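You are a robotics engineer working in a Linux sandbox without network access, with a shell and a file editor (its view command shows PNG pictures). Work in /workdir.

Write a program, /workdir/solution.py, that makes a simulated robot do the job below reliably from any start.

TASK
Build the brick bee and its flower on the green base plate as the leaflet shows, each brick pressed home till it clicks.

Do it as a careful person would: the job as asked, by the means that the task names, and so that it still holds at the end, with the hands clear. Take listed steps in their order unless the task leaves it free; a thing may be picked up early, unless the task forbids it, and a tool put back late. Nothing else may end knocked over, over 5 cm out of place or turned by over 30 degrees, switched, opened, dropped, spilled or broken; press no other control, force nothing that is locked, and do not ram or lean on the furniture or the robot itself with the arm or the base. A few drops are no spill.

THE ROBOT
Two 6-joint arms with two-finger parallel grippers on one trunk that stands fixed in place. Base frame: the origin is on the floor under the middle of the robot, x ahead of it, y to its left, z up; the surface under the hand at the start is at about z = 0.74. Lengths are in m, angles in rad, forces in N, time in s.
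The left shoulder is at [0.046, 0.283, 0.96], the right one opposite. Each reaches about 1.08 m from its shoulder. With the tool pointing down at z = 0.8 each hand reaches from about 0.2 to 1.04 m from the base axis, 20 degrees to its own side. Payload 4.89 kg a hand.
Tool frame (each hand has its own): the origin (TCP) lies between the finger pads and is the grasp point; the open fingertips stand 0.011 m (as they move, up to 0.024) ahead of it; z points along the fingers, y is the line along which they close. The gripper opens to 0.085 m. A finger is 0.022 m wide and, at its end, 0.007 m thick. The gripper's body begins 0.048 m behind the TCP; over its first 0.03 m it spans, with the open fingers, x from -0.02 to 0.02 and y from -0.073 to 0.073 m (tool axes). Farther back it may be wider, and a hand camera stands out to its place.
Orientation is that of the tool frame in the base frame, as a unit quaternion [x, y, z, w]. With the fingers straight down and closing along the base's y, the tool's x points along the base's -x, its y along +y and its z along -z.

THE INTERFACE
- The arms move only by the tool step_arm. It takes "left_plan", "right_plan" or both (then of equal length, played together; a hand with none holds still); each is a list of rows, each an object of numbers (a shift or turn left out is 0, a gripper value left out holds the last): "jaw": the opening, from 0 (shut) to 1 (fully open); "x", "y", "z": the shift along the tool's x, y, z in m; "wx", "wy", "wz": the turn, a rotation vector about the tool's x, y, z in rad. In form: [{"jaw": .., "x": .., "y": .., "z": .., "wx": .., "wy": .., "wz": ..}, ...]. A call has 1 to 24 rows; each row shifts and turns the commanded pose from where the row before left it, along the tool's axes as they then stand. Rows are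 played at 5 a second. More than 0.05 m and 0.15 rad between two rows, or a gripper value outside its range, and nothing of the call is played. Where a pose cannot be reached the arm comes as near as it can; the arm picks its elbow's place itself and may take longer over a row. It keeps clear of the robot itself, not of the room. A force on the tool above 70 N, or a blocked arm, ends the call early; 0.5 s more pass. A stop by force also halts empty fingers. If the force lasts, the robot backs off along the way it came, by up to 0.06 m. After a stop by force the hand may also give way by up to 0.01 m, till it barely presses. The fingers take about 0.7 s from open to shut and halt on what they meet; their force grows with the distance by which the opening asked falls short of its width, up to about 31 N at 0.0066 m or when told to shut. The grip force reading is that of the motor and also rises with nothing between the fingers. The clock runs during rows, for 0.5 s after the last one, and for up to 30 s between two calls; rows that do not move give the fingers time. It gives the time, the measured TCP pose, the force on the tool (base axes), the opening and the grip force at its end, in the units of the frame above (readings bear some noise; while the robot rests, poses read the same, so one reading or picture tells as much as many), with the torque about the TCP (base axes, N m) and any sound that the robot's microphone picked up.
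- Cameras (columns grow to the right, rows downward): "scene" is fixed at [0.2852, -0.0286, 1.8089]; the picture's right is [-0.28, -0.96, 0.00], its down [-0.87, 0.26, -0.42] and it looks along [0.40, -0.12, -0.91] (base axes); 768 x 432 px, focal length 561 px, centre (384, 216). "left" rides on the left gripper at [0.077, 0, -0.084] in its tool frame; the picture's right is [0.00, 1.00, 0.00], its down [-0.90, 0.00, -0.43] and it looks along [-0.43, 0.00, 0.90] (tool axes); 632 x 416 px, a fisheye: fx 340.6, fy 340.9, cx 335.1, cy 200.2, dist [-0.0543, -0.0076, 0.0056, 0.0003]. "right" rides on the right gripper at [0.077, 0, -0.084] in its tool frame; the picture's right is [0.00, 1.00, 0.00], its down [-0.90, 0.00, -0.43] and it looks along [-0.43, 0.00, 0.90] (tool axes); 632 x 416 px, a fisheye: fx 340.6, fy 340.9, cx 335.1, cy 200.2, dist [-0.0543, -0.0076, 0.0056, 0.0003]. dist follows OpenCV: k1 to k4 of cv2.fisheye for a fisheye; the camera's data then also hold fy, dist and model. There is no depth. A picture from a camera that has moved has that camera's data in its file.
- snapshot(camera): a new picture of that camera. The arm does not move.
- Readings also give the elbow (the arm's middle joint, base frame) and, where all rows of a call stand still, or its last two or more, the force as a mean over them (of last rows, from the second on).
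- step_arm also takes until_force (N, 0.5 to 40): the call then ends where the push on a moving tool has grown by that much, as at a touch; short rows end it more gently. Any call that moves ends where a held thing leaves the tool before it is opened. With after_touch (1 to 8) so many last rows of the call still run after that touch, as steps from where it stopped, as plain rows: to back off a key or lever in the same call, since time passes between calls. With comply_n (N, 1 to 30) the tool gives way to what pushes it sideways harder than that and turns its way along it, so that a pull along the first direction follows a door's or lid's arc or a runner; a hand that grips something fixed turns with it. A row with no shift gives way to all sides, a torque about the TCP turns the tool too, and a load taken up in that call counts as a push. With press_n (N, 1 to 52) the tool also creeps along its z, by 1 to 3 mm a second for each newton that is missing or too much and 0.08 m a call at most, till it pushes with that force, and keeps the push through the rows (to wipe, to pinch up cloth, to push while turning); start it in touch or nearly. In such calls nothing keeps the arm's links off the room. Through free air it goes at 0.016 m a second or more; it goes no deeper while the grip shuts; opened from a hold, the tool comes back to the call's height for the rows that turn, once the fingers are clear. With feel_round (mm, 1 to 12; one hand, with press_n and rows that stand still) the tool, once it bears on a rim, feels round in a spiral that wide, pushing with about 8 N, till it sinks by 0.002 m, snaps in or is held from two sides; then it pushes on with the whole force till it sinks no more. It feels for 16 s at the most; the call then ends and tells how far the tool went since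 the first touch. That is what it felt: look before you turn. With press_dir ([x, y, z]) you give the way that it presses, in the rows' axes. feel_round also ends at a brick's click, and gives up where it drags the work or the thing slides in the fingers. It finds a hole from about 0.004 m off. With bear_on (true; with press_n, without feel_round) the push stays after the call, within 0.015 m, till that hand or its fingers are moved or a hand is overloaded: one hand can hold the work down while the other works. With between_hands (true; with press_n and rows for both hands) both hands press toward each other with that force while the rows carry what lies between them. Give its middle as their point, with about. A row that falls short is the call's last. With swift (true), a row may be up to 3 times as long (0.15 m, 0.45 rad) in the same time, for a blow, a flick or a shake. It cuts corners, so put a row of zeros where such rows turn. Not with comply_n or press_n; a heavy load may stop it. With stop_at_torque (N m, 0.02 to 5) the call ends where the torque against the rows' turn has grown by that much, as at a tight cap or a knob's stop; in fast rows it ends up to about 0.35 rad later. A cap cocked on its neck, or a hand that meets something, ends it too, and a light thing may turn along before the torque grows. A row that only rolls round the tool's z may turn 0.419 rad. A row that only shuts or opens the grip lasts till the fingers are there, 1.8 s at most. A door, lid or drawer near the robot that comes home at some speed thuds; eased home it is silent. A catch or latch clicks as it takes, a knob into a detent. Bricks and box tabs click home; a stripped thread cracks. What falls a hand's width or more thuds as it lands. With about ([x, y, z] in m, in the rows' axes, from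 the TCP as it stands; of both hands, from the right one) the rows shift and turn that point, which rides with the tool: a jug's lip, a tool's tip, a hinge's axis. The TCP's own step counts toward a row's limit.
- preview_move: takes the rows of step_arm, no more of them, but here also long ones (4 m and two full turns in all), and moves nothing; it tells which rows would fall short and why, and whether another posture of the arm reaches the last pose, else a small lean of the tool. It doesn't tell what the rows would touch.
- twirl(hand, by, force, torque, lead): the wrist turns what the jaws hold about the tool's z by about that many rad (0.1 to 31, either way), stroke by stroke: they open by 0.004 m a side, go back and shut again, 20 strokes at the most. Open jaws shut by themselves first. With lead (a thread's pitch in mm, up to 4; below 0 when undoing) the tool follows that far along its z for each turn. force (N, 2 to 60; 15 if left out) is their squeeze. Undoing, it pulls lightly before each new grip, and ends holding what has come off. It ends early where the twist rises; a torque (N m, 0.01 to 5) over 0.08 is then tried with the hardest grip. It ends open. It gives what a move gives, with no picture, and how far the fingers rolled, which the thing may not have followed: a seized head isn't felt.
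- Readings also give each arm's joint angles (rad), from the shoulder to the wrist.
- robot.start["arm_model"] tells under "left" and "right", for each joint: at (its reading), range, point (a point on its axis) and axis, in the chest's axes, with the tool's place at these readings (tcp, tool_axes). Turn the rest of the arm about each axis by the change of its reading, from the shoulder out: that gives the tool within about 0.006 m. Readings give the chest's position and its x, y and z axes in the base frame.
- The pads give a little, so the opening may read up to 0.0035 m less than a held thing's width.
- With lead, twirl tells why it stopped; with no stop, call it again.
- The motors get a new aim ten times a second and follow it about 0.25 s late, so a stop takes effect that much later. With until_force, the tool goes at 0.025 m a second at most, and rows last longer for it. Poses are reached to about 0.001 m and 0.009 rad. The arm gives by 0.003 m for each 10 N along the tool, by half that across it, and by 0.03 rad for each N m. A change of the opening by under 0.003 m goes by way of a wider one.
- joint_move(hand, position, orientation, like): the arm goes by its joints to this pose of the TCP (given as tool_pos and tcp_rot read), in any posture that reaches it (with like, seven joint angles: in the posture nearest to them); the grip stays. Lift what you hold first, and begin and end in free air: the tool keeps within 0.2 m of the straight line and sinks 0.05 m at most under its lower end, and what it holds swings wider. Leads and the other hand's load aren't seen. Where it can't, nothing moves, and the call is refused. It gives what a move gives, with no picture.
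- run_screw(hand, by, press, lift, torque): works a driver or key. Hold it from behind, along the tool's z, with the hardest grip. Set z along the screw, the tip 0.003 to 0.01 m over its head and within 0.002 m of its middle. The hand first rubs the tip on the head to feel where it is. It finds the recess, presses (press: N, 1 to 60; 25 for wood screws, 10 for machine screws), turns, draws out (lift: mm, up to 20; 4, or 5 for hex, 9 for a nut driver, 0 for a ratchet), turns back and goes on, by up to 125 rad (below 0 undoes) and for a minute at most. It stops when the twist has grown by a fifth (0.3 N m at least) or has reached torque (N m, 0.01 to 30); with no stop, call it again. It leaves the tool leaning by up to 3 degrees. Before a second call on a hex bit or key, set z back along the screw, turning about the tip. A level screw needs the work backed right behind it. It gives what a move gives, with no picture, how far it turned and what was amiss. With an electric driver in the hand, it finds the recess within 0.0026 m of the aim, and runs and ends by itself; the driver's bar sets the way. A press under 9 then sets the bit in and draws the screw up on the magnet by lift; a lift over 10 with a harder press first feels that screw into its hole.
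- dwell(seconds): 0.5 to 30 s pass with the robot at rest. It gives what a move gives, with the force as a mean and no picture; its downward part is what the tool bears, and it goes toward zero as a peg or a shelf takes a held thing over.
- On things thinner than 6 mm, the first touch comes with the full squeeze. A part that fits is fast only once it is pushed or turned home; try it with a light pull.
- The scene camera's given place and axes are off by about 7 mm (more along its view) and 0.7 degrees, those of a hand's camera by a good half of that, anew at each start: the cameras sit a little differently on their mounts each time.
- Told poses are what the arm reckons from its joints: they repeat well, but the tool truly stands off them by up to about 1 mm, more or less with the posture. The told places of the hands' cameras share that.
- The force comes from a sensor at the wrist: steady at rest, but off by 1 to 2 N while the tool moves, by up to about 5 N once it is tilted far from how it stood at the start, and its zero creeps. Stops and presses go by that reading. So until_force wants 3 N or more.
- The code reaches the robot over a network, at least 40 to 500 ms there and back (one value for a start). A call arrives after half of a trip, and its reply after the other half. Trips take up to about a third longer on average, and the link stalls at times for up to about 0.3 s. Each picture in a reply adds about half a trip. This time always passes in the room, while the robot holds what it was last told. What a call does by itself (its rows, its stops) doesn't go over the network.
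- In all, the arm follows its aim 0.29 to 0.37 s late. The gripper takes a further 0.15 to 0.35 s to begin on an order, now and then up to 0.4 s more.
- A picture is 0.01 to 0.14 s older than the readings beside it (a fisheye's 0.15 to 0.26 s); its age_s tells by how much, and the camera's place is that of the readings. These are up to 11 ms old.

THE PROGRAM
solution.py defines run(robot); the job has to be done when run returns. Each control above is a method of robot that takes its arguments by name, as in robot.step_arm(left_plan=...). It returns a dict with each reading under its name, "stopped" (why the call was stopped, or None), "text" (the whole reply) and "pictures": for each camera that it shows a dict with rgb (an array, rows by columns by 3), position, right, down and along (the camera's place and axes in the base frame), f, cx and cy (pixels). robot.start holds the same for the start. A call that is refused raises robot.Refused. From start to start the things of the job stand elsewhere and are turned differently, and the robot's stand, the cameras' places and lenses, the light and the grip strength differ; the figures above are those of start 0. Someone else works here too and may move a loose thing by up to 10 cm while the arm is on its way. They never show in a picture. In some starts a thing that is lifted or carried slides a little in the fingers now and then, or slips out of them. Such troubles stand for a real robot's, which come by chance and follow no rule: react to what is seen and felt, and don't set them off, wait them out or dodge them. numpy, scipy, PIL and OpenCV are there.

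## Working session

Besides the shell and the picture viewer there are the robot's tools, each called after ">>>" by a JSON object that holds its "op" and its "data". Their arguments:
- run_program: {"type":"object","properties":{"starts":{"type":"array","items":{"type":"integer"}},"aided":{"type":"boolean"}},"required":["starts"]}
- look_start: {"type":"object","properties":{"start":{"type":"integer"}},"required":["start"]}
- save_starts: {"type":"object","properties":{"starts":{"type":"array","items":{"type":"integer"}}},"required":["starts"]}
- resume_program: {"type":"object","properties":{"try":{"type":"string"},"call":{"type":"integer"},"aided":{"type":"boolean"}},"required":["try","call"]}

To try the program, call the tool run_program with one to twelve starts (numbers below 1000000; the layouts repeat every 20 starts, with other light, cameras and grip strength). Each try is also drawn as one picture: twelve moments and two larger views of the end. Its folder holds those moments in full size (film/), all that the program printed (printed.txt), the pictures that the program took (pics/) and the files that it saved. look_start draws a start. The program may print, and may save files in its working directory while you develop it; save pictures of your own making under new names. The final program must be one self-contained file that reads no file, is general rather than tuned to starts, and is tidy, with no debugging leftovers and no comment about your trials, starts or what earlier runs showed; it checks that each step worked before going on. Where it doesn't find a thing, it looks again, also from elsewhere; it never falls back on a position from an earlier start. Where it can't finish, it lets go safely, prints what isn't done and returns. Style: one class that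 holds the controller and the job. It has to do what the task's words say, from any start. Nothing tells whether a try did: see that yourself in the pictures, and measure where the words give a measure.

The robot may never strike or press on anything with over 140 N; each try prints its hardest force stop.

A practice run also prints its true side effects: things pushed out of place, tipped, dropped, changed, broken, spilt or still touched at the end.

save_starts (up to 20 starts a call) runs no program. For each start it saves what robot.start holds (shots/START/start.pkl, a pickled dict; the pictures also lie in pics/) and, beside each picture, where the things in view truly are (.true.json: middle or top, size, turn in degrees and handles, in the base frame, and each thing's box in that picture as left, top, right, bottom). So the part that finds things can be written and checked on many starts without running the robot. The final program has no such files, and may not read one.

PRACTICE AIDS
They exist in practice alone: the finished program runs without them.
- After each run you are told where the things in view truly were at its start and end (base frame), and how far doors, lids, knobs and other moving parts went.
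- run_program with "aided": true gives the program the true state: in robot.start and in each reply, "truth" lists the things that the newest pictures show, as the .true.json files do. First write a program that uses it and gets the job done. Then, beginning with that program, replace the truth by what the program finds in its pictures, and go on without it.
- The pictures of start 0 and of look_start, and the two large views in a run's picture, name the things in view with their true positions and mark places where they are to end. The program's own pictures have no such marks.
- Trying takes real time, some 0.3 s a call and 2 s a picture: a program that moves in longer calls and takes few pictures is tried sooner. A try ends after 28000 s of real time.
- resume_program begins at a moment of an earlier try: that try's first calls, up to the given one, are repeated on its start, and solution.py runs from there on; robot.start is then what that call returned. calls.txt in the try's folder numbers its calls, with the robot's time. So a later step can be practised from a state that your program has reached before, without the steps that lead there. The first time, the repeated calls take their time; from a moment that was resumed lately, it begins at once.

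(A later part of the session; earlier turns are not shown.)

View /tmp/a.png

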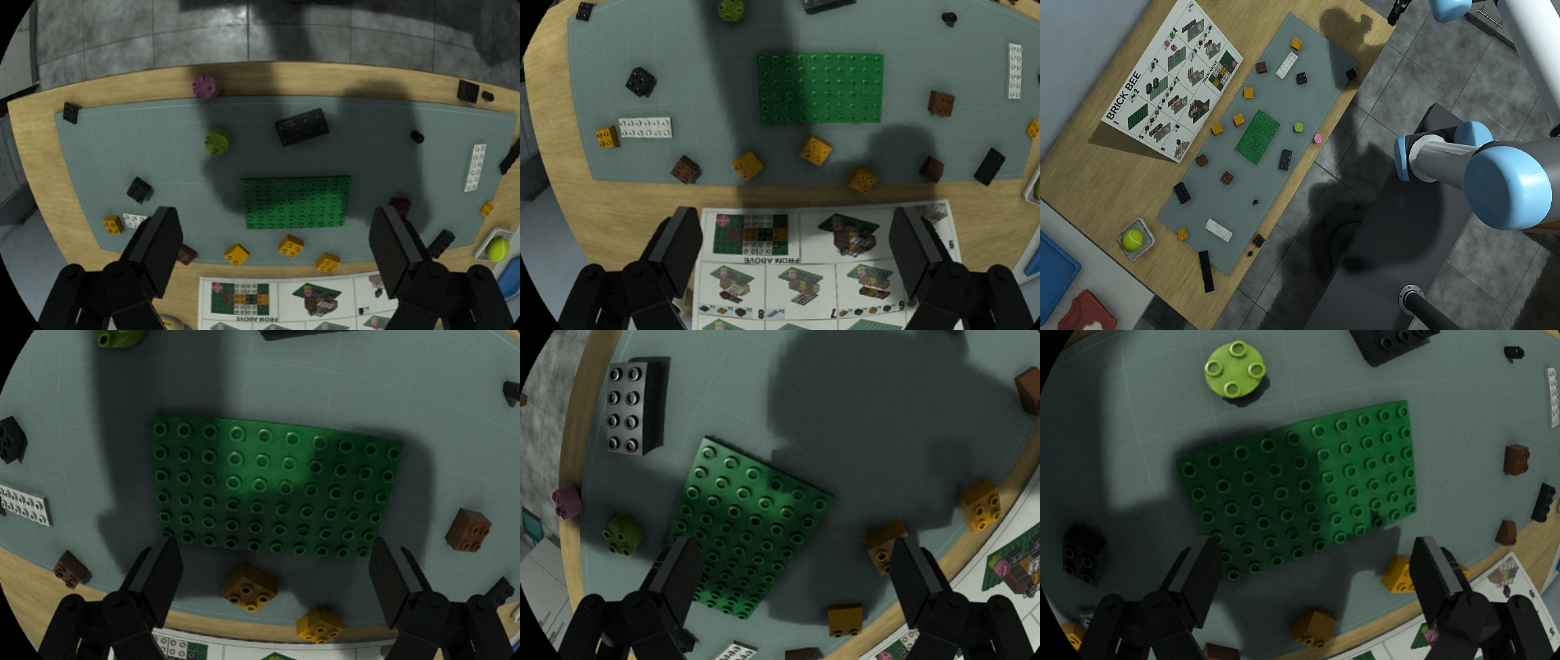

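```bash
cd /workdir/dev; cat mk.sh; cat stub.py; cat debug.py; wc -l *.py; cat vision.py
```

```text
#!/bin/bash
cd /workdir/dev; (cat vision.py; echo; echo; cat job.py) > bee.py
import sys; sys.path.insert(0,'/workdir/dev')
from debug import *
def run(robot):
    Debug(robot).run()
import os
os.environ['OPENBLAS_NUM_THREADS']='1'
import sys, pickle, time, traceback
import numpy as np, cv2
cv2.setNumThreads(1)
import bee
from bee import *
def fmt(w):
    if isinstance(w,np.ndarray):
        if w.shape==(4,4):
            y=yaw_of(w); return '<%.2f %.2f %.2f | %.1f %.1f %.1f>'%(*(w[:3,3]*1e3),*np.degrees(turn_of(w@pose(turn=-y*Z))[:2]),np.degrees(y))
        return '['+' '.join('%.2f'%x for x in w.ravel())+']'
    if isinstance(w,(float,np.floating)): return '%.4g'%w
    return str(w)
class Proxy:
    def __init__(s,robot,log):
        s.r=robot; s.start=robot.start; s.Refused=robot.Refused; s.log=log; s.n=0; s.pic=None
    def __getattr__(s,name):
        def f(**k):
            r=getattr(s.r,name)(**k); s.n+=1
            if name=='snapshot':
                s.pic=r
                if r.get('heard'): print('WARN snapshot heard',r['heard'],file=s.log)
            else:
                h='left' if 'left_plan' in k or k.get('hand')=='left' else 'right'
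                o={a:b for a,b in k.items() if 'plan' not in a}
                ex={a[:60]:b for a,b in r.items() if not a.startswith(('left_','right_','chest','stopped')) and 'allow' not in a and a not in('t','text','pictures','truth')}
                print('   #%d t%.1f %s n%d'%(s.n,r['t'],h[0],len(k.get(h+'_plan',[]))),r[h+'_tool_pos'],'F',r[h+'_contact_force'],'o',r[h+'_opening'],o or '',(r['stopped'] or '')[:110],ex or '',file=s.log)
            return r
        return f
STATE=('arms','mounts','level','base','table','spots','built','held')
class Debug(BeeBuilder):
    def __init__(s,robot,state=None,survey=False):
        s.log=open('log.txt','w',buffering=1); s.k=0
        if state:
            st=pickle.load(open(state,'rb')); s.measure_arm=lambda side: None
        super().__init__(Proxy(robot,s.log))
        if state:
            del s.measure_arm
            s.__dict__.update(st); s.reading=robot.start; s.prepare=s.resurvey if survey else (lambda: None)
            s.built=s.built[:1]+[(sh,next(p[2] for p in PLAN if np.allclose(p[2],at))) for sh,at in s.built[1:]]
    def note(s,*w): print(*map(fmt,w),file=s.log)
    def save(s):
        pickle.dump({k:v for k,v in s.__dict__.items() if k not in('robot','log','k','prepare')},open('state%d.pkl'%s.robot.n,'wb')); s.note('STATE',s.robot.n,'cpu',time.process_time())
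    def look(s,camera):
        v=super().look(camera); r=s.robot.pic
        pickle.dump(dict(pic=r['pictures'][camera],hand=camera,tag='',truth=r.get('truth'),mount=s.mounts[camera],base=s.base,built=list(s.built),level=s.level,held=(s.held.shape,s.held.pose) if s.held else None,read={k:v for k,v in s.reading.items() if k not in('pictures','truth')}),open('snap%03d.pkl'%s.k,'wb'))
        s.note('   #%d snap'%s.robot.n,s.k); s.k+=1
        return v
  1480 bee.py
    49 debug.py
    47 devlib.py
    32 dv.py
   214 e1.py
   121 e2.py
    16 e3.py
    10 e4.py
   131 e5.py
    18 e6.py
   202 e7.py
     2 e8.py
   118 e9.py
    10 ed.py
     8 exp.py
   929 job.py
   622 job_v1.py
   763 job_v2.py
   883 job_v3.py
   928 job_v4.py
     9 off.py
    34 ortho.py
    12 regr.py
    27 seats.py
    11 sheet.py
     4 stub.py
    26 t1.py
    18 t10.py
    21 t11.py
    21 t12.py
    27 t13.py
    13 t14.py
    17 t15.py
    29 t16.py
    22 t2.py
    24 t3.py
    10 t4.py
    24 t5.py
    18 t6.py
    21 t7.py
    10 t8.py
     7 t9.py
   549 vision.py
   538 vision_v2.py
   544 vision_v3.py
  8619 total
from functools import lru_cache
from itertools import product
from types import SimpleNamespace as Record

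import cv2
import numpy as np
from scipy.optimize import least_squares
from scipy.spatial.transform import Rotation

PITCH, BRICK, PLATE = 0.016, 0.0192, 0.0064
PLAY, WALL = 0.00015, 0.003
STUD_R, BORE_R, TUBE_R, STUD_H = 0.0047, 0.0029, 0.0065, 0.0045

# name: studs along x, studs along y, height, form. A slope falls toward its +x.
SHAPES = {
    "base plate": (10, 6, PLATE, "box"),
    "2x4 brick": (4, 2, BRICK, "box"),
    "2x2 brick": (2, 2, BRICK, "box"),
    "sloped brick": (2, 2, BRICK, "slope"),
    "round brick": (2, 2, BRICK, "round"),
    "1x1 round brick": (1, 1, BRICK, "round"),
    "2x8 plate": (8, 2, PLATE, "box"),
    "2x6 plate": (6, 2, PLATE, "box"),
    "2x2 plate": (2, 2, PLATE, "box"),
}
BRIGHT = ("green", "light green", "yellow", "brown", "pink")
COLOURS = (*BRIGHT[1:], "black", "white")
TABLE = 0.74
X, Y, Z = np.eye(3)


def pose(shift=(0, 0, 0), turn=(0, 0, 0)):
    """A 4 x 4 pose from a shift and a rotation vector."""
    out = np.eye(4)
    out[:3, :3] = cv2.Rodrigues(np.array(turn, float))[0]
    out[:3, 3] = shift
    return out


def inverse(frame):
    out = np.eye(4)
    out[:3, :3] = frame[:3, :3].T
    out[:3, 3] = -frame[:3, 3] @ frame[:3, :3]
    return out


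def apply(frame, points):
    return points @ frame[:3, :3].T + frame[:3, 3]


def turn_of(frame):
    return Rotation.from_matrix(frame[:3, :3]).as_rotvec()


def yaw_of(frame):
    return np.arctan2(frame[1, 0] - frame[0, 1], frame[0, 0] + frame[1, 1])


def tilt_of(frame):
    return np.arccos(np.clip(frame[2, 2], -1, 1))


def unit(vector):
    return vector / max(np.linalg.norm(vector), 1e-9)


def distance(a, b):
    return np.linalg.norm(a[:3, 3] - b[:3, 3])


def line(a, b):
    """Edge samples, each a point and its direction, along a straight edge."""
    a, b = np.array(a), np.array(b)
    length = np.linalg.norm(b - a)
    count = max(1, round(length / 0.002))
    points = a + np.outer((np.arange(count) + 0.5) / count, b - a)
    return np.hstack([points, np.tile((b - a) / length, (count, 1))])


def ring(x, y, z, radius):
    angle = np.linspace(0, 2 * np.pi, 4 * round(radius * 800), endpoint=False)
    c, s = np.cos(angle), np.sin(angle)
    return np.stack([x + radius * c, y + radius * s, z + 0 * c, -s, c, 0 * c], 1)


def box_planes(low, high):
    return np.column_stack([np.vstack([np.eye(3), -np.eye(3)]), np.r_[high, np.negative(low)]])


def loop(corners):
    return [line(a, b) for a, b in zip(corners, corners[1:] + corners[:1])]


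def lattice(nx, ny):
    return [((i - (nx - 1) / 2) * PITCH, (j - (ny - 1) / 2) * PITCH) for i in range(nx) for j in range(ny)]


@lru_cache(None)
def geometry(shape):
    """Edges and solids of a shape. Its origin is the middle of its underside."""
    nx, ny, h, form = SHAPES[shape]
    a, b = nx * PITCH / 2 - PLAY, ny * PITCH / 2 - PLAY
    studs = [(x, y) for x, y in lattice(nx, ny) if form != "slope" or x < 0]
    posts = [(x, y, STUD_R, h - 0.001, h + STUD_H) for x, y in studs]
    planes = box_planes((-a, -b, 0), (a, b, h))
    hollow = [ring(x, y, 0, r) for x, y in lattice(nx - 1, ny - 1) for r in (STUD_R, TUBE_R)]
    if form == "round":
        body = [ring(0, 0, 0, a), ring(0, 0, h, a)]
        hollow.append(ring(0, 0, 0, a - WALL))
        posts.append((0, 0, a, 0, h))
    else:
        side = [(-a, h), (-a, 0), (a, 0), (a, h)]
        if form == "slope":
            side[3:] = [(a, PLATE), (0, h)]
            planes = np.vstack([planes, np.array([h - PLATE, 0, a, a * h]) / np.hypot(h - PLATE, a)])
        body = [line((x, -b, z), (x, b, z)) for x, z in side]
        body += loop([(x, -b, z) for x, z in side]) + loop([(x, b, z) for x, z in side])
        hollow += loop([(i * (a - WALL), j * (b - WALL), 0) for i, j in ((1, 1), (1, -1), (-1, -1), (-1, 1))])
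    rims = [ring(x, y, z, r) for x, y in studs
            for z, r in ((h + STUD_H, STUD_R), (h + STUD_H, BORE_R), (h, STUD_R))]
    return Record(half=np.array([a, b]), height=h, middle=h / 2 * Z, form=form, studs=np.array(studs),
                  body=np.vstack(body), rims=np.vstack(rims), hollow=np.vstack(hollow),
                  points=np.vstack(body + rims)[:, :3], planes=planes, posts=np.array(posts))


def behind_planes(planes, points, eye):
    """Which points a convex solid hides from the eye."""
    room = planes[:, 3] - points @ planes[:, :3].T
    rate = (eye - points) @ planes[:, :3].T + 1e-12
    cut = room / rate
    return np.where(rate < 0, cut, 0).max(1).clip(0) < np.where(rate > 0, cut, 1).min(1)


def behind_shape(shape, points, eye, grow):
    """Which points a shape, grown by a margin, hides from the eye; all in its own frame."""
    solid = geometry(shape)
    x, y, radius, low, high = solid.posts.T
    ray = eye - points + 1e-12
    px, py = points[:, :1] - x, points[:, 1:2] - y
    t0 = (low - grow - points[:, 2:]) / ray[:, 2:]
    t1 = (high + grow - points[:, 2:]) / ray[:, 2:]
    first, last = np.minimum(t0, t1).clip(0), np.maximum(t0, t1)
    t = -(px * ray[:, :1] + py * ray[:, 1:2]) / (ray[:, :1] ** 2 + ray[:, 1:2] ** 2)
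    t = np.minimum(np.maximum(t, first), last)
    near = (px + t * ray[:, :1]) ** 2 + (py + t * ray[:, 1:2]) ** 2 < (radius + grow) ** 2
    hidden = (near & (last > first)).any(1)
    if solid.form != "round":
        hidden |= behind_planes(solid.planes + [0, 0, 0, grow], points, eye)
    return hidden


def tip_reach(opening):
    """How far the fingertips stand ahead of the TCP; they swing forward as they close."""
    return np.sqrt(0.0575 ** 2 - (opening / 2 - 0.0055) ** 2) - 0.033


def finger_boxes(opening):
    """One finger with its linkage and its half of the palm, as boxes in the hand's frame."""
    y, z = opening / 2, -tip_reach(opening)
    return [((-0.012, y - 0.0007, z - 0.001), (0.012, y + 0.009, z + 0.04)),
            ((-0.009, y, z + 0.008), (0.009, y + 0.016, z + 0.04)),
            ((-0.016, y - 0.002, z + 0.034), (0.016, y + 0.022, z + 0.08)),
            ((-0.021, y, z + 0.04), (0.021, y + 0.05, z + 0.1)),
            ((-0.021, 0, 0.044), (0.021, 0.075, 0.08))]


def project(view, points):
    local = (points - view.pose[:3, 3]) @ view.pose[:3, :3]
    if view.dist is None:
        return local[..., :2] / local[..., 2:] * view.focal + view.centre
    radius = np.hypot(local[..., 0], local[..., 1]) + 1e-12
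    angle = np.arctan2(radius, local[..., 2])
    bent = angle * np.polyval([*view.dist[::-1], 1], np.minimum(angle * angle, 2))
    return local[..., :2] * (bent / radius)[..., None] * view.focal + view.centre


def sample(image, pixels):
    return cv2.remap(image, pixels.astype(np.float32), None, cv2.INTER_LINEAR)


def make_view(picture, hand=None, opening=None):
    """A picture with its camera, its colour gradients and a map of edge directions."""
    told = np.eye(4)
    u, _, vt = np.linalg.svd(np.array([picture[k] for k in ("right", "down", "along")]).T)
    told[:3, :3], told[:3, 3] = u @ vt, picture["position"]
    rgb = np.asarray(picture["rgb"], np.float32)
    soft = cv2.GaussianBlur(np.sqrt(rgb + 12), (0, 0), 0.7)
    gx, gy = cv2.Scharr(soft, -1, 1, 0), cv2.Scharr(soft, -1, 0, 1)
    xx, yy, xy = (gx * gx).sum(2), (gy * gy).sum(2), (gx * gy).sum(2)
    grain = max(float(np.median(xx + yy)), 1.0)
    grade = np.dstack([xx - yy, 2 * xy]) / (xx + yy + 3 * grain)[..., None]
    return Record(rgb=rgb, gx=gx / grain ** 0.5, gy=gy / grain ** 0.5, grade=grade, told=told,
                  focal=np.array([picture["f"], picture.get("fy", picture["f"])]),
                  centre=np.array([picture["cx"], picture["cy"]]), dist=picture.get("dist"),
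                  hand=hand, opening=opening)


def silhouette(view, points):
    hull = cv2.convexHull(project(view, points).round().astype(np.int32))
    return cv2.fillConvexPoly(np.zeros(view.rgb.shape[:2], np.uint8), hull, 1)


def mount_view(view, mount):
    """Correct a view's camera pose, and mark the pixels that lens and gripper leave clear."""
    view.pose = view.told @ mount
    view.clear = np.zeros(view.rgb.shape[:2], np.float32)
    view.clear[3:-3, 3:-3] = 1
    if view.hand is None:
        return view
    pixels = np.indices(view.clear.shape)[::-1].transpose(1, 2, 0)
    view.clear *= (((pixels - view.centre) / view.focal) ** 2).sum(2) < 0.9
    cube = np.indices((4, 4, 4)).reshape(3, -1).T / 3
    for low, high in finger_boxes(view.opening):
        for side in (-1, 1):
            points = apply(view.hand, (low + cube * np.subtract(high, low)) * [1, side, 1])
            view.clear *= 1 - silhouette(view, points)
    return view


def own_edges(shape, eye):
    """The edges of a lone shape that face the eye, in its own frame."""
    solid = geometry(shape)
    edges = [solid.body, solid.rims] + [solid.hollow] * int(eye[2] < 0)
    if solid.form == "round":
        radius = solid.half[0]
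        spread = np.arccos(radius / max(np.hypot(*eye[:2]), radius))
        for angle in np.arctan2(eye[1], eye[0]) + np.array([-spread, spread]):
            x, y = radius * np.cos(angle), radius * np.sin(angle)
            edges.append(line((x, y, 0), (x, y, solid.height)))
    edges = np.vstack(edges)
    return edges[~behind_shape(shape, edges[:, :3], eye, -0.00005)]


def moved(frame, edges):
    return np.hstack([apply(frame, edges[:, :3]), edges[:, 3:] @ frame[:3, :3].T])


def visible_edges(view, pieces, frame, others=()):
    """The edges of a group of (shape, pose) pieces that a view shows, in the group's frame."""
    eye = view.pose[:3, 3]
    groups = [moved(at, own_edges(shape, apply(inverse(frame @ at), eye))) for shape, at in pieces]
    owner = np.repeat(np.arange(len(groups)), [len(group) for group in groups])
    edges = np.vstack(groups)
    points = apply(frame, edges[:, :3])
    seen = sample(view.clear, project(view, points)[None])[0] > 0.9
    solids = [(shape, frame @ at, -0.00005) for shape, at in pieces]
    solids += [(shape, at, 0.0012) for shape, at in others]
    for index, (shape, at, grow) in enumerate(solids):
        test, back = seen & (owner != index), inverse(at)
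        if test.any() and shape != "base plate":
            seen[test] = ~behind_shape(shape, apply(back, points[test]), apply(back, eye), grow)
    return edges[seen]


def edge_pixels(view, edges):
    """Where edges of the base frame lie in the picture, and their normals there."""
    pixels = project(view, edges[:, :3])
    along = project(view, edges[:, :3] + 1e-4 * edges[:, 3:]) - pixels
    return pixels, along[:, ::-1] * [1, -1] / (np.linalg.norm(along, axis=1)[:, None] + 1e-12)


def doubled(normals):
    return np.stack([normals[:, 0] ** 2 - normals[:, 1] ** 2, 2 * normals.prod(1)], 1)


def support(view, edges):
    """For each edge sample, from -1 to 1: how well the picture bears it out."""
    if not len(edges):
        return np.zeros(0)
    pixels, normals = edge_pixels(view, edges)
    return (sample(view.grade, pixels[None])[0] * doubled(normals)).sum(1)


def edge_offsets(view, pixels, normals, reach):
    """The way in pixels to the likeliest edge along each normal, and its weight."""
    steps = np.arange(-2 * reach - 0.5, 2 * reach + 0.6, 0.5)
    grid = pixels[:, None] + steps[:, None] * normals[:, None]
    nx, ny = normals.T.astype(np.float32)[:, :, None, None]
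    aside = (normals[:, ::-1] * [1, -1])[:, None]
    gx, gy = [(sample(g, grid + aside) + sample(g, grid - aside)) / 2 for g in (view.gx, view.gy)]
    across, along = gx * nx + gy * ny, gx * ny - gy * nx
    power = np.sqrt((across * across - along * along).sum(2).clip(0))
    before, here, after = power[:, :-2], power[:, 1:-1], power[:, 2:]
    merit = (here > before) * (here >= after) * here ** 2 / (here ** 2 + 4)
    best = (merit * np.exp(-0.5 * (steps[1:-1] / reach) ** 2)).argmax(1)
    a, b, c, weight = [v[np.arange(len(best)), best] for v in (before, here, after, merit)]
    return steps[best + 1] + (0.25 * (c - a) / (2 * b - a - c + 1e-6)).clip(-0.25, 0.25), weight


FREE = (0.02, 0.02, 0.02, 0.5, 0.5, 0.5)


def refine(views, pieces, frame, slack=FREE, others=(), reaches=(3, 2, 2, 1.5, 1, 1, 1), prior=None):
    """Fit a group's pose to the edges in the views.

    slack is how far it may stray from the prior, in shifts and turns along the prior's axes.
    A fit is a mere line if all the edges that bear it out run the same way.
    """
    prior = frame if prior is None else prior
    spring = np.diag(1 / np.square(slack))
    for stage, reach in enumerate(reaches):
        if stage % 3 == 0:
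            edges = [visible_edges(view, pieces, frame, others) for view in views]
        off = inverse(prior) @ frame
        matrix, vector = spring.copy(), -spring @ np.r_[off[:3, 3], turn_of(off)]
        for view, local in zip(views, edges):
            if len(local) < 8:
                continue
            placed = moved(frame, local)
            pixels, normals = edge_pixels(view, placed)
            offset, weight = edge_offsets(view, pixels, normals, reach)
            weight = weight / (1 + (offset / (0.6 * reach)) ** 2) ** 2
            nudged = project(view, placed[:, None, :3] + 1e-5 * frame[:3, :3].T)
            rate = ((nudged - pixels[:, None]) * normals[:, None]).sum(2) / 1e-5
            rate = np.hstack([rate, np.cross(local[:, :3], rate)])
            matrix += rate.T * weight @ rate
            vector += rate.T * weight @ offset
        step = np.linalg.solve(matrix, vector)
        frame = frame @ pose(step[:3], step[3:])
    votes, one_way = np.zeros(0), 0
    for view, local in zip(views, edges):
        more = support(view, moved(frame, local))
        one_way += np.linalg.norm(more @ doubled(edge_pixels(view, moved(frame, local))[1]))
        votes = np.r_[votes, more]
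    return Record(pose=frame, merit=(votes - 0.15).sum(), quality=votes.sum() / (len(votes) + 10),
                  mere_line=one_way > 0.75 * votes.sum())


def slide(view, pieces, frame, span, others=(), edges=None):
    """Shift a pose level by up to span to where the view bears its edges out best."""
    if edges is None:
        edges = visible_edges(view, pieces, frame, others)
    if len(edges) < 8:
        return 0.0, frame
    pixels, normals = edge_pixels(view, moved(frame, edges))
    middle = apply(frame, edges[:, :3].mean(0))
    scale = (project(view, middle + 1e-3 * np.array([X, Y])) - project(view, middle)).T / 1e-3
    wide = int(span * np.linalg.norm(scale, 2)) + 1
    corner = np.floor(pixels.min(0))
    cells = np.round(pixels - corner).astype(int)
    pattern = np.zeros((*(cells.max(0)[::-1] + 1), 2), np.float32)
    np.add.at(pattern, (cells[:, 1], cells[:, 0]), doubled(normals))
    window = cv2.warpAffine(view.grade, np.column_stack([np.eye(2), wide - corner]),
                            (pattern.shape[1] + 2 * wide, pattern.shape[0] + 2 * wide))
    votes = cv2.GaussianBlur(cv2.matchTemplate(window, pattern, cv2.TM_CCORR), (0, 0), 0.7)
    _, best, _, at = cv2.minMaxLoc(votes)
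    return best, pose((*np.linalg.solve(scale, np.array(at) - wide), 0)) @ frame


def search(view, pieces, frames, span, keep=3, **options):
    """The best fit in a view, from the most promising of several rough poses."""
    edges = visible_edges(view, pieces, frames[len(frames) // 2], options.get("others", ()))
    tries = sorted((slide(view, pieces, frame, span, edges=edges) for frame in frames), key=lambda t: -t[0])
    return max((refine([view], pieces, frame, **options) for _, frame in tries[:keep]),
               key=lambda fit: fit.merit)


def count_studs(views, pieces, fit, **options):
    """Move a fit by whole studs for as long as that betters it."""
    while True:
        best = max((refine(views, pieces, fit.pose @ pose(PITCH * way), reaches=(1.5, 1), **options)
                    for way in (X, -X, Y, -Y)), key=lambda other: other.merit)
        if best.merit < fit.merit + 5:
            return fit
        fit = best


def find_model(view, pieces, rough, rise, turn):
    """Fit the model in a view, from a pose whose height and heading may be off by so much."""
    frames = [rough @ pose(z * Z, yaw * Z)
              for z in np.arange(-rise, rise + 1e-4, 0.002) for yaw in np.arange(-turn, turn + 1e-4, 0.015)]
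    at = count_studs([view], pieces, search(view, pieces, frames, 0.012)).pose
    frames = [pose(at[:3, 3] + z * Z, yaw_of(at) * Z) for z in np.linspace(-0.003, 0.003, 7)]
    return count_studs([view], pieces, search(view, pieces, frames, 0.003))


def chroma(rgb):
    return np.log((rgb[..., ::2] + 6) / (rgb[..., 1:2] + 6))


def hues(rgb):
    """For each named colour, which pixels have it."""
    red, blue = np.moveaxis(chroma(rgb), -1, 0)
    return {"green": (red < -0.5) & (blue < -0.2) & (blue > 1.2 * red),
            "light green": (red < -0.08) & (blue < -0.45) & (blue < 1.5 * red),
            "yellow": (red > 0.03) & (blue < -0.55) & (blue < -2 * red),
            "brown": (red > 0.07) & (red + 0.6 * blue > 0) & (blue < 0.08),
            "pink": (red > 0.15) & (blue > 0.1),
            "wood": (red > -0.06) & (red + 0.6 * blue < 0) & (blue < -0.17) & (blue > -0.55),
            "grey": (red > -0.4) & (red < 0.07) & (blue > -0.15) & (blue < 0.35)}


def disc(size):
    return cv2.getStructuringElement(cv2.MORPH_ELLIPSE, (int(size / CELL) | 1,) * 2)


CELL = 0.002
GRID = np.mgrid[0.25:1.1:CELL, -0.75:0.75:CELL].transpose(1, 2, 0)


def colour_shares(views, height):
    """For each colour and each cell of a level plane, the share of the views that show it."""
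    points = np.dstack([GRID, np.full(GRID.shape[:2], height)])
    votes, looks = {}, 0
    for view in views:
        pixels, ray = project(view, points), view.pose[:3, 3] - points
        steep = np.hypot(ray[..., 0], ray[..., 1]) < 1.2 * ray[..., 2]
        seen = steep & (sample(view.clear, pixels) > 0.9)
        rgb = sample(cv2.GaussianBlur(view.rgb, (0, 0), 1), pixels)
        masks = hues(rgb)
        light, pale = rgb[..., :2].mean(2), rgb.min(2).astype(np.uint8)
        dark = light < 0.6 * cv2.morphologyEx(light, cv2.MORPH_CLOSE, disc(0.06))
        masks["black"] = dark & ~np.any([masks[colour] for colour in BRIGHT], axis=0)
        masks["white"] = masks.pop("grey") & (pale > 1.35 * cv2.medianBlur(pale, 49))
        looks = looks + seen
        for colour, mask in masks.items():
            votes[colour] = votes.get(colour, 0) + (mask & seen)
    return {colour: cv2.GaussianBlur(count / np.maximum(looks, 2), (0, 0), 1)
            for colour, count in votes.items()}


def patches(mask, width):
    """The connected parts of a mask that are at least so wide."""
    mask = cv2.morphologyEx(mask.astype(np.uint8), cv2.MORPH_OPEN, disc(width))
    count, labels = cv2.connectedComponents(mask, connectivity=4)
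    return [labels == label for label in range(1, count)]


def filled_hull(mask):
    hull = cv2.convexHull(cv2.findNonZero(mask.astype(np.uint8)))
    return cv2.fillConvexPoly(np.zeros(mask.shape, np.uint8), hull, 1) > 0


def make_spot(colour, patch, share=1.0):
    centre, size, angle = cv2.minAreaRect(GRID[patch].astype(np.float32))
    return Record(colour=colour, xy=np.array(centre), size=np.sort(size)[::-1] + CELL, patch=patch,
                  yaw=np.radians(angle + 90 * (size[0] < size[1])), share=share, shape=None, pose=None,
                  top=TABLE + 0.033)


def find_spots(shares, area, agree):
    """The patches of brick colour within an area on which enough views agree."""
    return [make_spot(colour, patch, shares[colour][patch].mean())
            for colour in COLOURS for patch in patches(area & (shares[colour] > agree), 0.009)]


def find_plate(shares, area):
    """The green patch that is most like the base plate, if there is one."""
    green = cv2.morphologyEx((area & (shares["green"] > 0.4)).astype(np.uint8), cv2.MORPH_OPEN, disc(0.009))
    green = cv2.morphologyEx(green, cv2.MORPH_CLOSE, disc(0.08))
    spots = [make_spot("green", patch) for patch in patches(green, 0.009)]
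    return min(spots, key=lambda spot: misfit(spot, "base plate"), default=None)


def misfit(spot, shape):
    """How badly a spot's size suits a shape."""
    return np.abs(np.log(spot.size / (2 * geometry(shape).half))).max()


def map_table(shares):
    """The mat, the other large things on the table, and the area where bricks may lie."""
    wood = np.any(patches(shares["wood"] > 0.45, 0.012), axis=0)
    table = filled_hull(np.any(patches(wood, 0.07), axis=0))
    large = patches(table & ~wood, 0.06)
    mat = max(large, key=lambda patch: (shares["green"][patch] > 0.7).sum())
    clutter = np.zeros_like(mat)
    for patch in large:
        if patch is not mat:
            clutter |= filled_hull(cv2.dilate(patch.astype(np.uint8), disc(0.03)) & table & ~wood)
    return Record(mat=mat, clutter=clutter, area=table & ~clutter)


def symmetries(shape):
    """The turns about z after which a shape looks the same."""
    nx, ny, _, form = SHAPES[shape]
    count = 1 if form == "slope" else 12 if nx == 1 else 4 if nx == ny else 2
    return [pose(turn=2 * np.pi * k / count * Z) for k in range(count)]


def tumbles(shape):
    """The turns that lay a shape on each of its faces."""
    nx, ny, _, form = SHAPES[shape]
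    quarters = [0 * Y, 2 * Y, -Y] + [X] * (nx > ny) + [X, -X, 1.5 * Y] * (form == "slope")
    spins = (0.5, 1.0) if shape == "round brick" else ()
    return ([pose(turn=np.pi / 2 * turn) for turn in quarters]
            + [pose(turn=-np.pi / 2 * Y) @ pose(turn=spin * Z) for spin in spins])


def rest_poses(shape, spot, levels, toppled):
    """The ways in which a shape may lie at a spot: on either level, or aslant between them."""
    nx, ny, _, _ = SHAPES[shape]
    solid, faces, leans = geometry(shape), [np.eye(4)], (0.12, 0.23) if nx > ny else (0.25, 0.42)
    yaws = np.radians(np.arange(0, 360 / len(symmetries(shape)), 9 if nx > 1 else 30))
    if nx > ny:
        yaws = spot.yaw + np.radians(np.arange(-15, 16, 3))
    if toppled:
        faces, leans = tumbles(shape), (*leans, 1.6 * leans[1])
        yaws = np.r_[yaws, yaws + np.pi] if nx > 4 else np.radians(np.arange(0, 360, 9))
    rests = [(level, 0 * X) for level in levels]
    foot = np.mean(levels) if toppled else min(levels)
    rests += [(foot, lean * axis) for lean in leans for axis in (X, -X, Y, -Y)]
    frames = []
    for (level, lean), yaw, face in product(rests, yaws, faces):
        frame = pose((*spot.xy, 0), lean) @ pose(turn=yaw * Z) @ face @ pose(-solid.middle)
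        frames.append(pose((level - apply(frame, solid.points)[:, 2].min()) * Z) @ frame)
    return frames


def triangulate(views, pieces, frame):
    """Move a pose along the first view's line of sight to where the second view has it."""
    ray = frame[:3, 3] - views[0].pose[:3, 3]
    edges = visible_edges(views[1], pieces, frame)
    frames = [pose(ray / ray[2] * rise) @ frame for rise in np.arange(-0.007, 0.007, 0.0005)]
    return max(frames, key=lambda at: support(views[1], moved(at, edges)).sum())


def colour_of(views, shape, frame):
    """The brick colour that the views show within a shape's outline, if any."""
    inside, around = [], []
    for view in views:
        rgb, mask = cv2.blur(view.rgb, (3, 3)), silhouette(view, apply(frame, geometry(shape).points))
        inside.append(rgb[cv2.erode(mask, np.ones((5, 5))) * view.clear > 0])
        around.append(rgb[(cv2.dilate(mask, np.ones((41, 41))) - mask) * view.clear > 0])
    inside, around = np.vstack(inside), np.vstack(around)
    if not len(inside) or not len(around):
        return None
    masks = hues(inside)
    colour = max(BRIGHT, key=lambda name: masks[name].mean())
    if masks[colour].mean() > 0.2:
        return colour
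    contrast = np.median(inside.mean(1)) / (np.median(around.mean(1)) + 1)
    return "black" if contrast < 0.72 else "white" if contrast > 1.15 else None


def recognise(views, spot, shape, levels, toppled, others):
    """How well two views of a spot bear out a shape, in its likeliest poses."""
    fits, pieces = [], [(shape, np.eye(4))]
    starts = rest_poses(shape, spot, levels, toppled)
    for pair in (views, views[::-1]):
        tries = [slide(pair[0], pieces, frame, 0.012) for frame in starts]
        starts = [frame for _, frame in sorted(tries, key=lambda t: -t[0])[:12 + len(tries) // 10]]
        for frame in starts[:12 if toppled else 2]:
            fit = refine(views, pieces, triangulate(pair, pieces, frame), others=others)
            foot = apply(fit.pose, geometry(shape).points)[:, 2].min()
            fit.shape = shape
            if not min(levels) - 0.0025 < foot < max(levels) + 0.0025:
                fit.merit, fit.quality = 0.7 * fit.merit, 0.75 * fit.quality
            fits.append(fit)
    return fits
```

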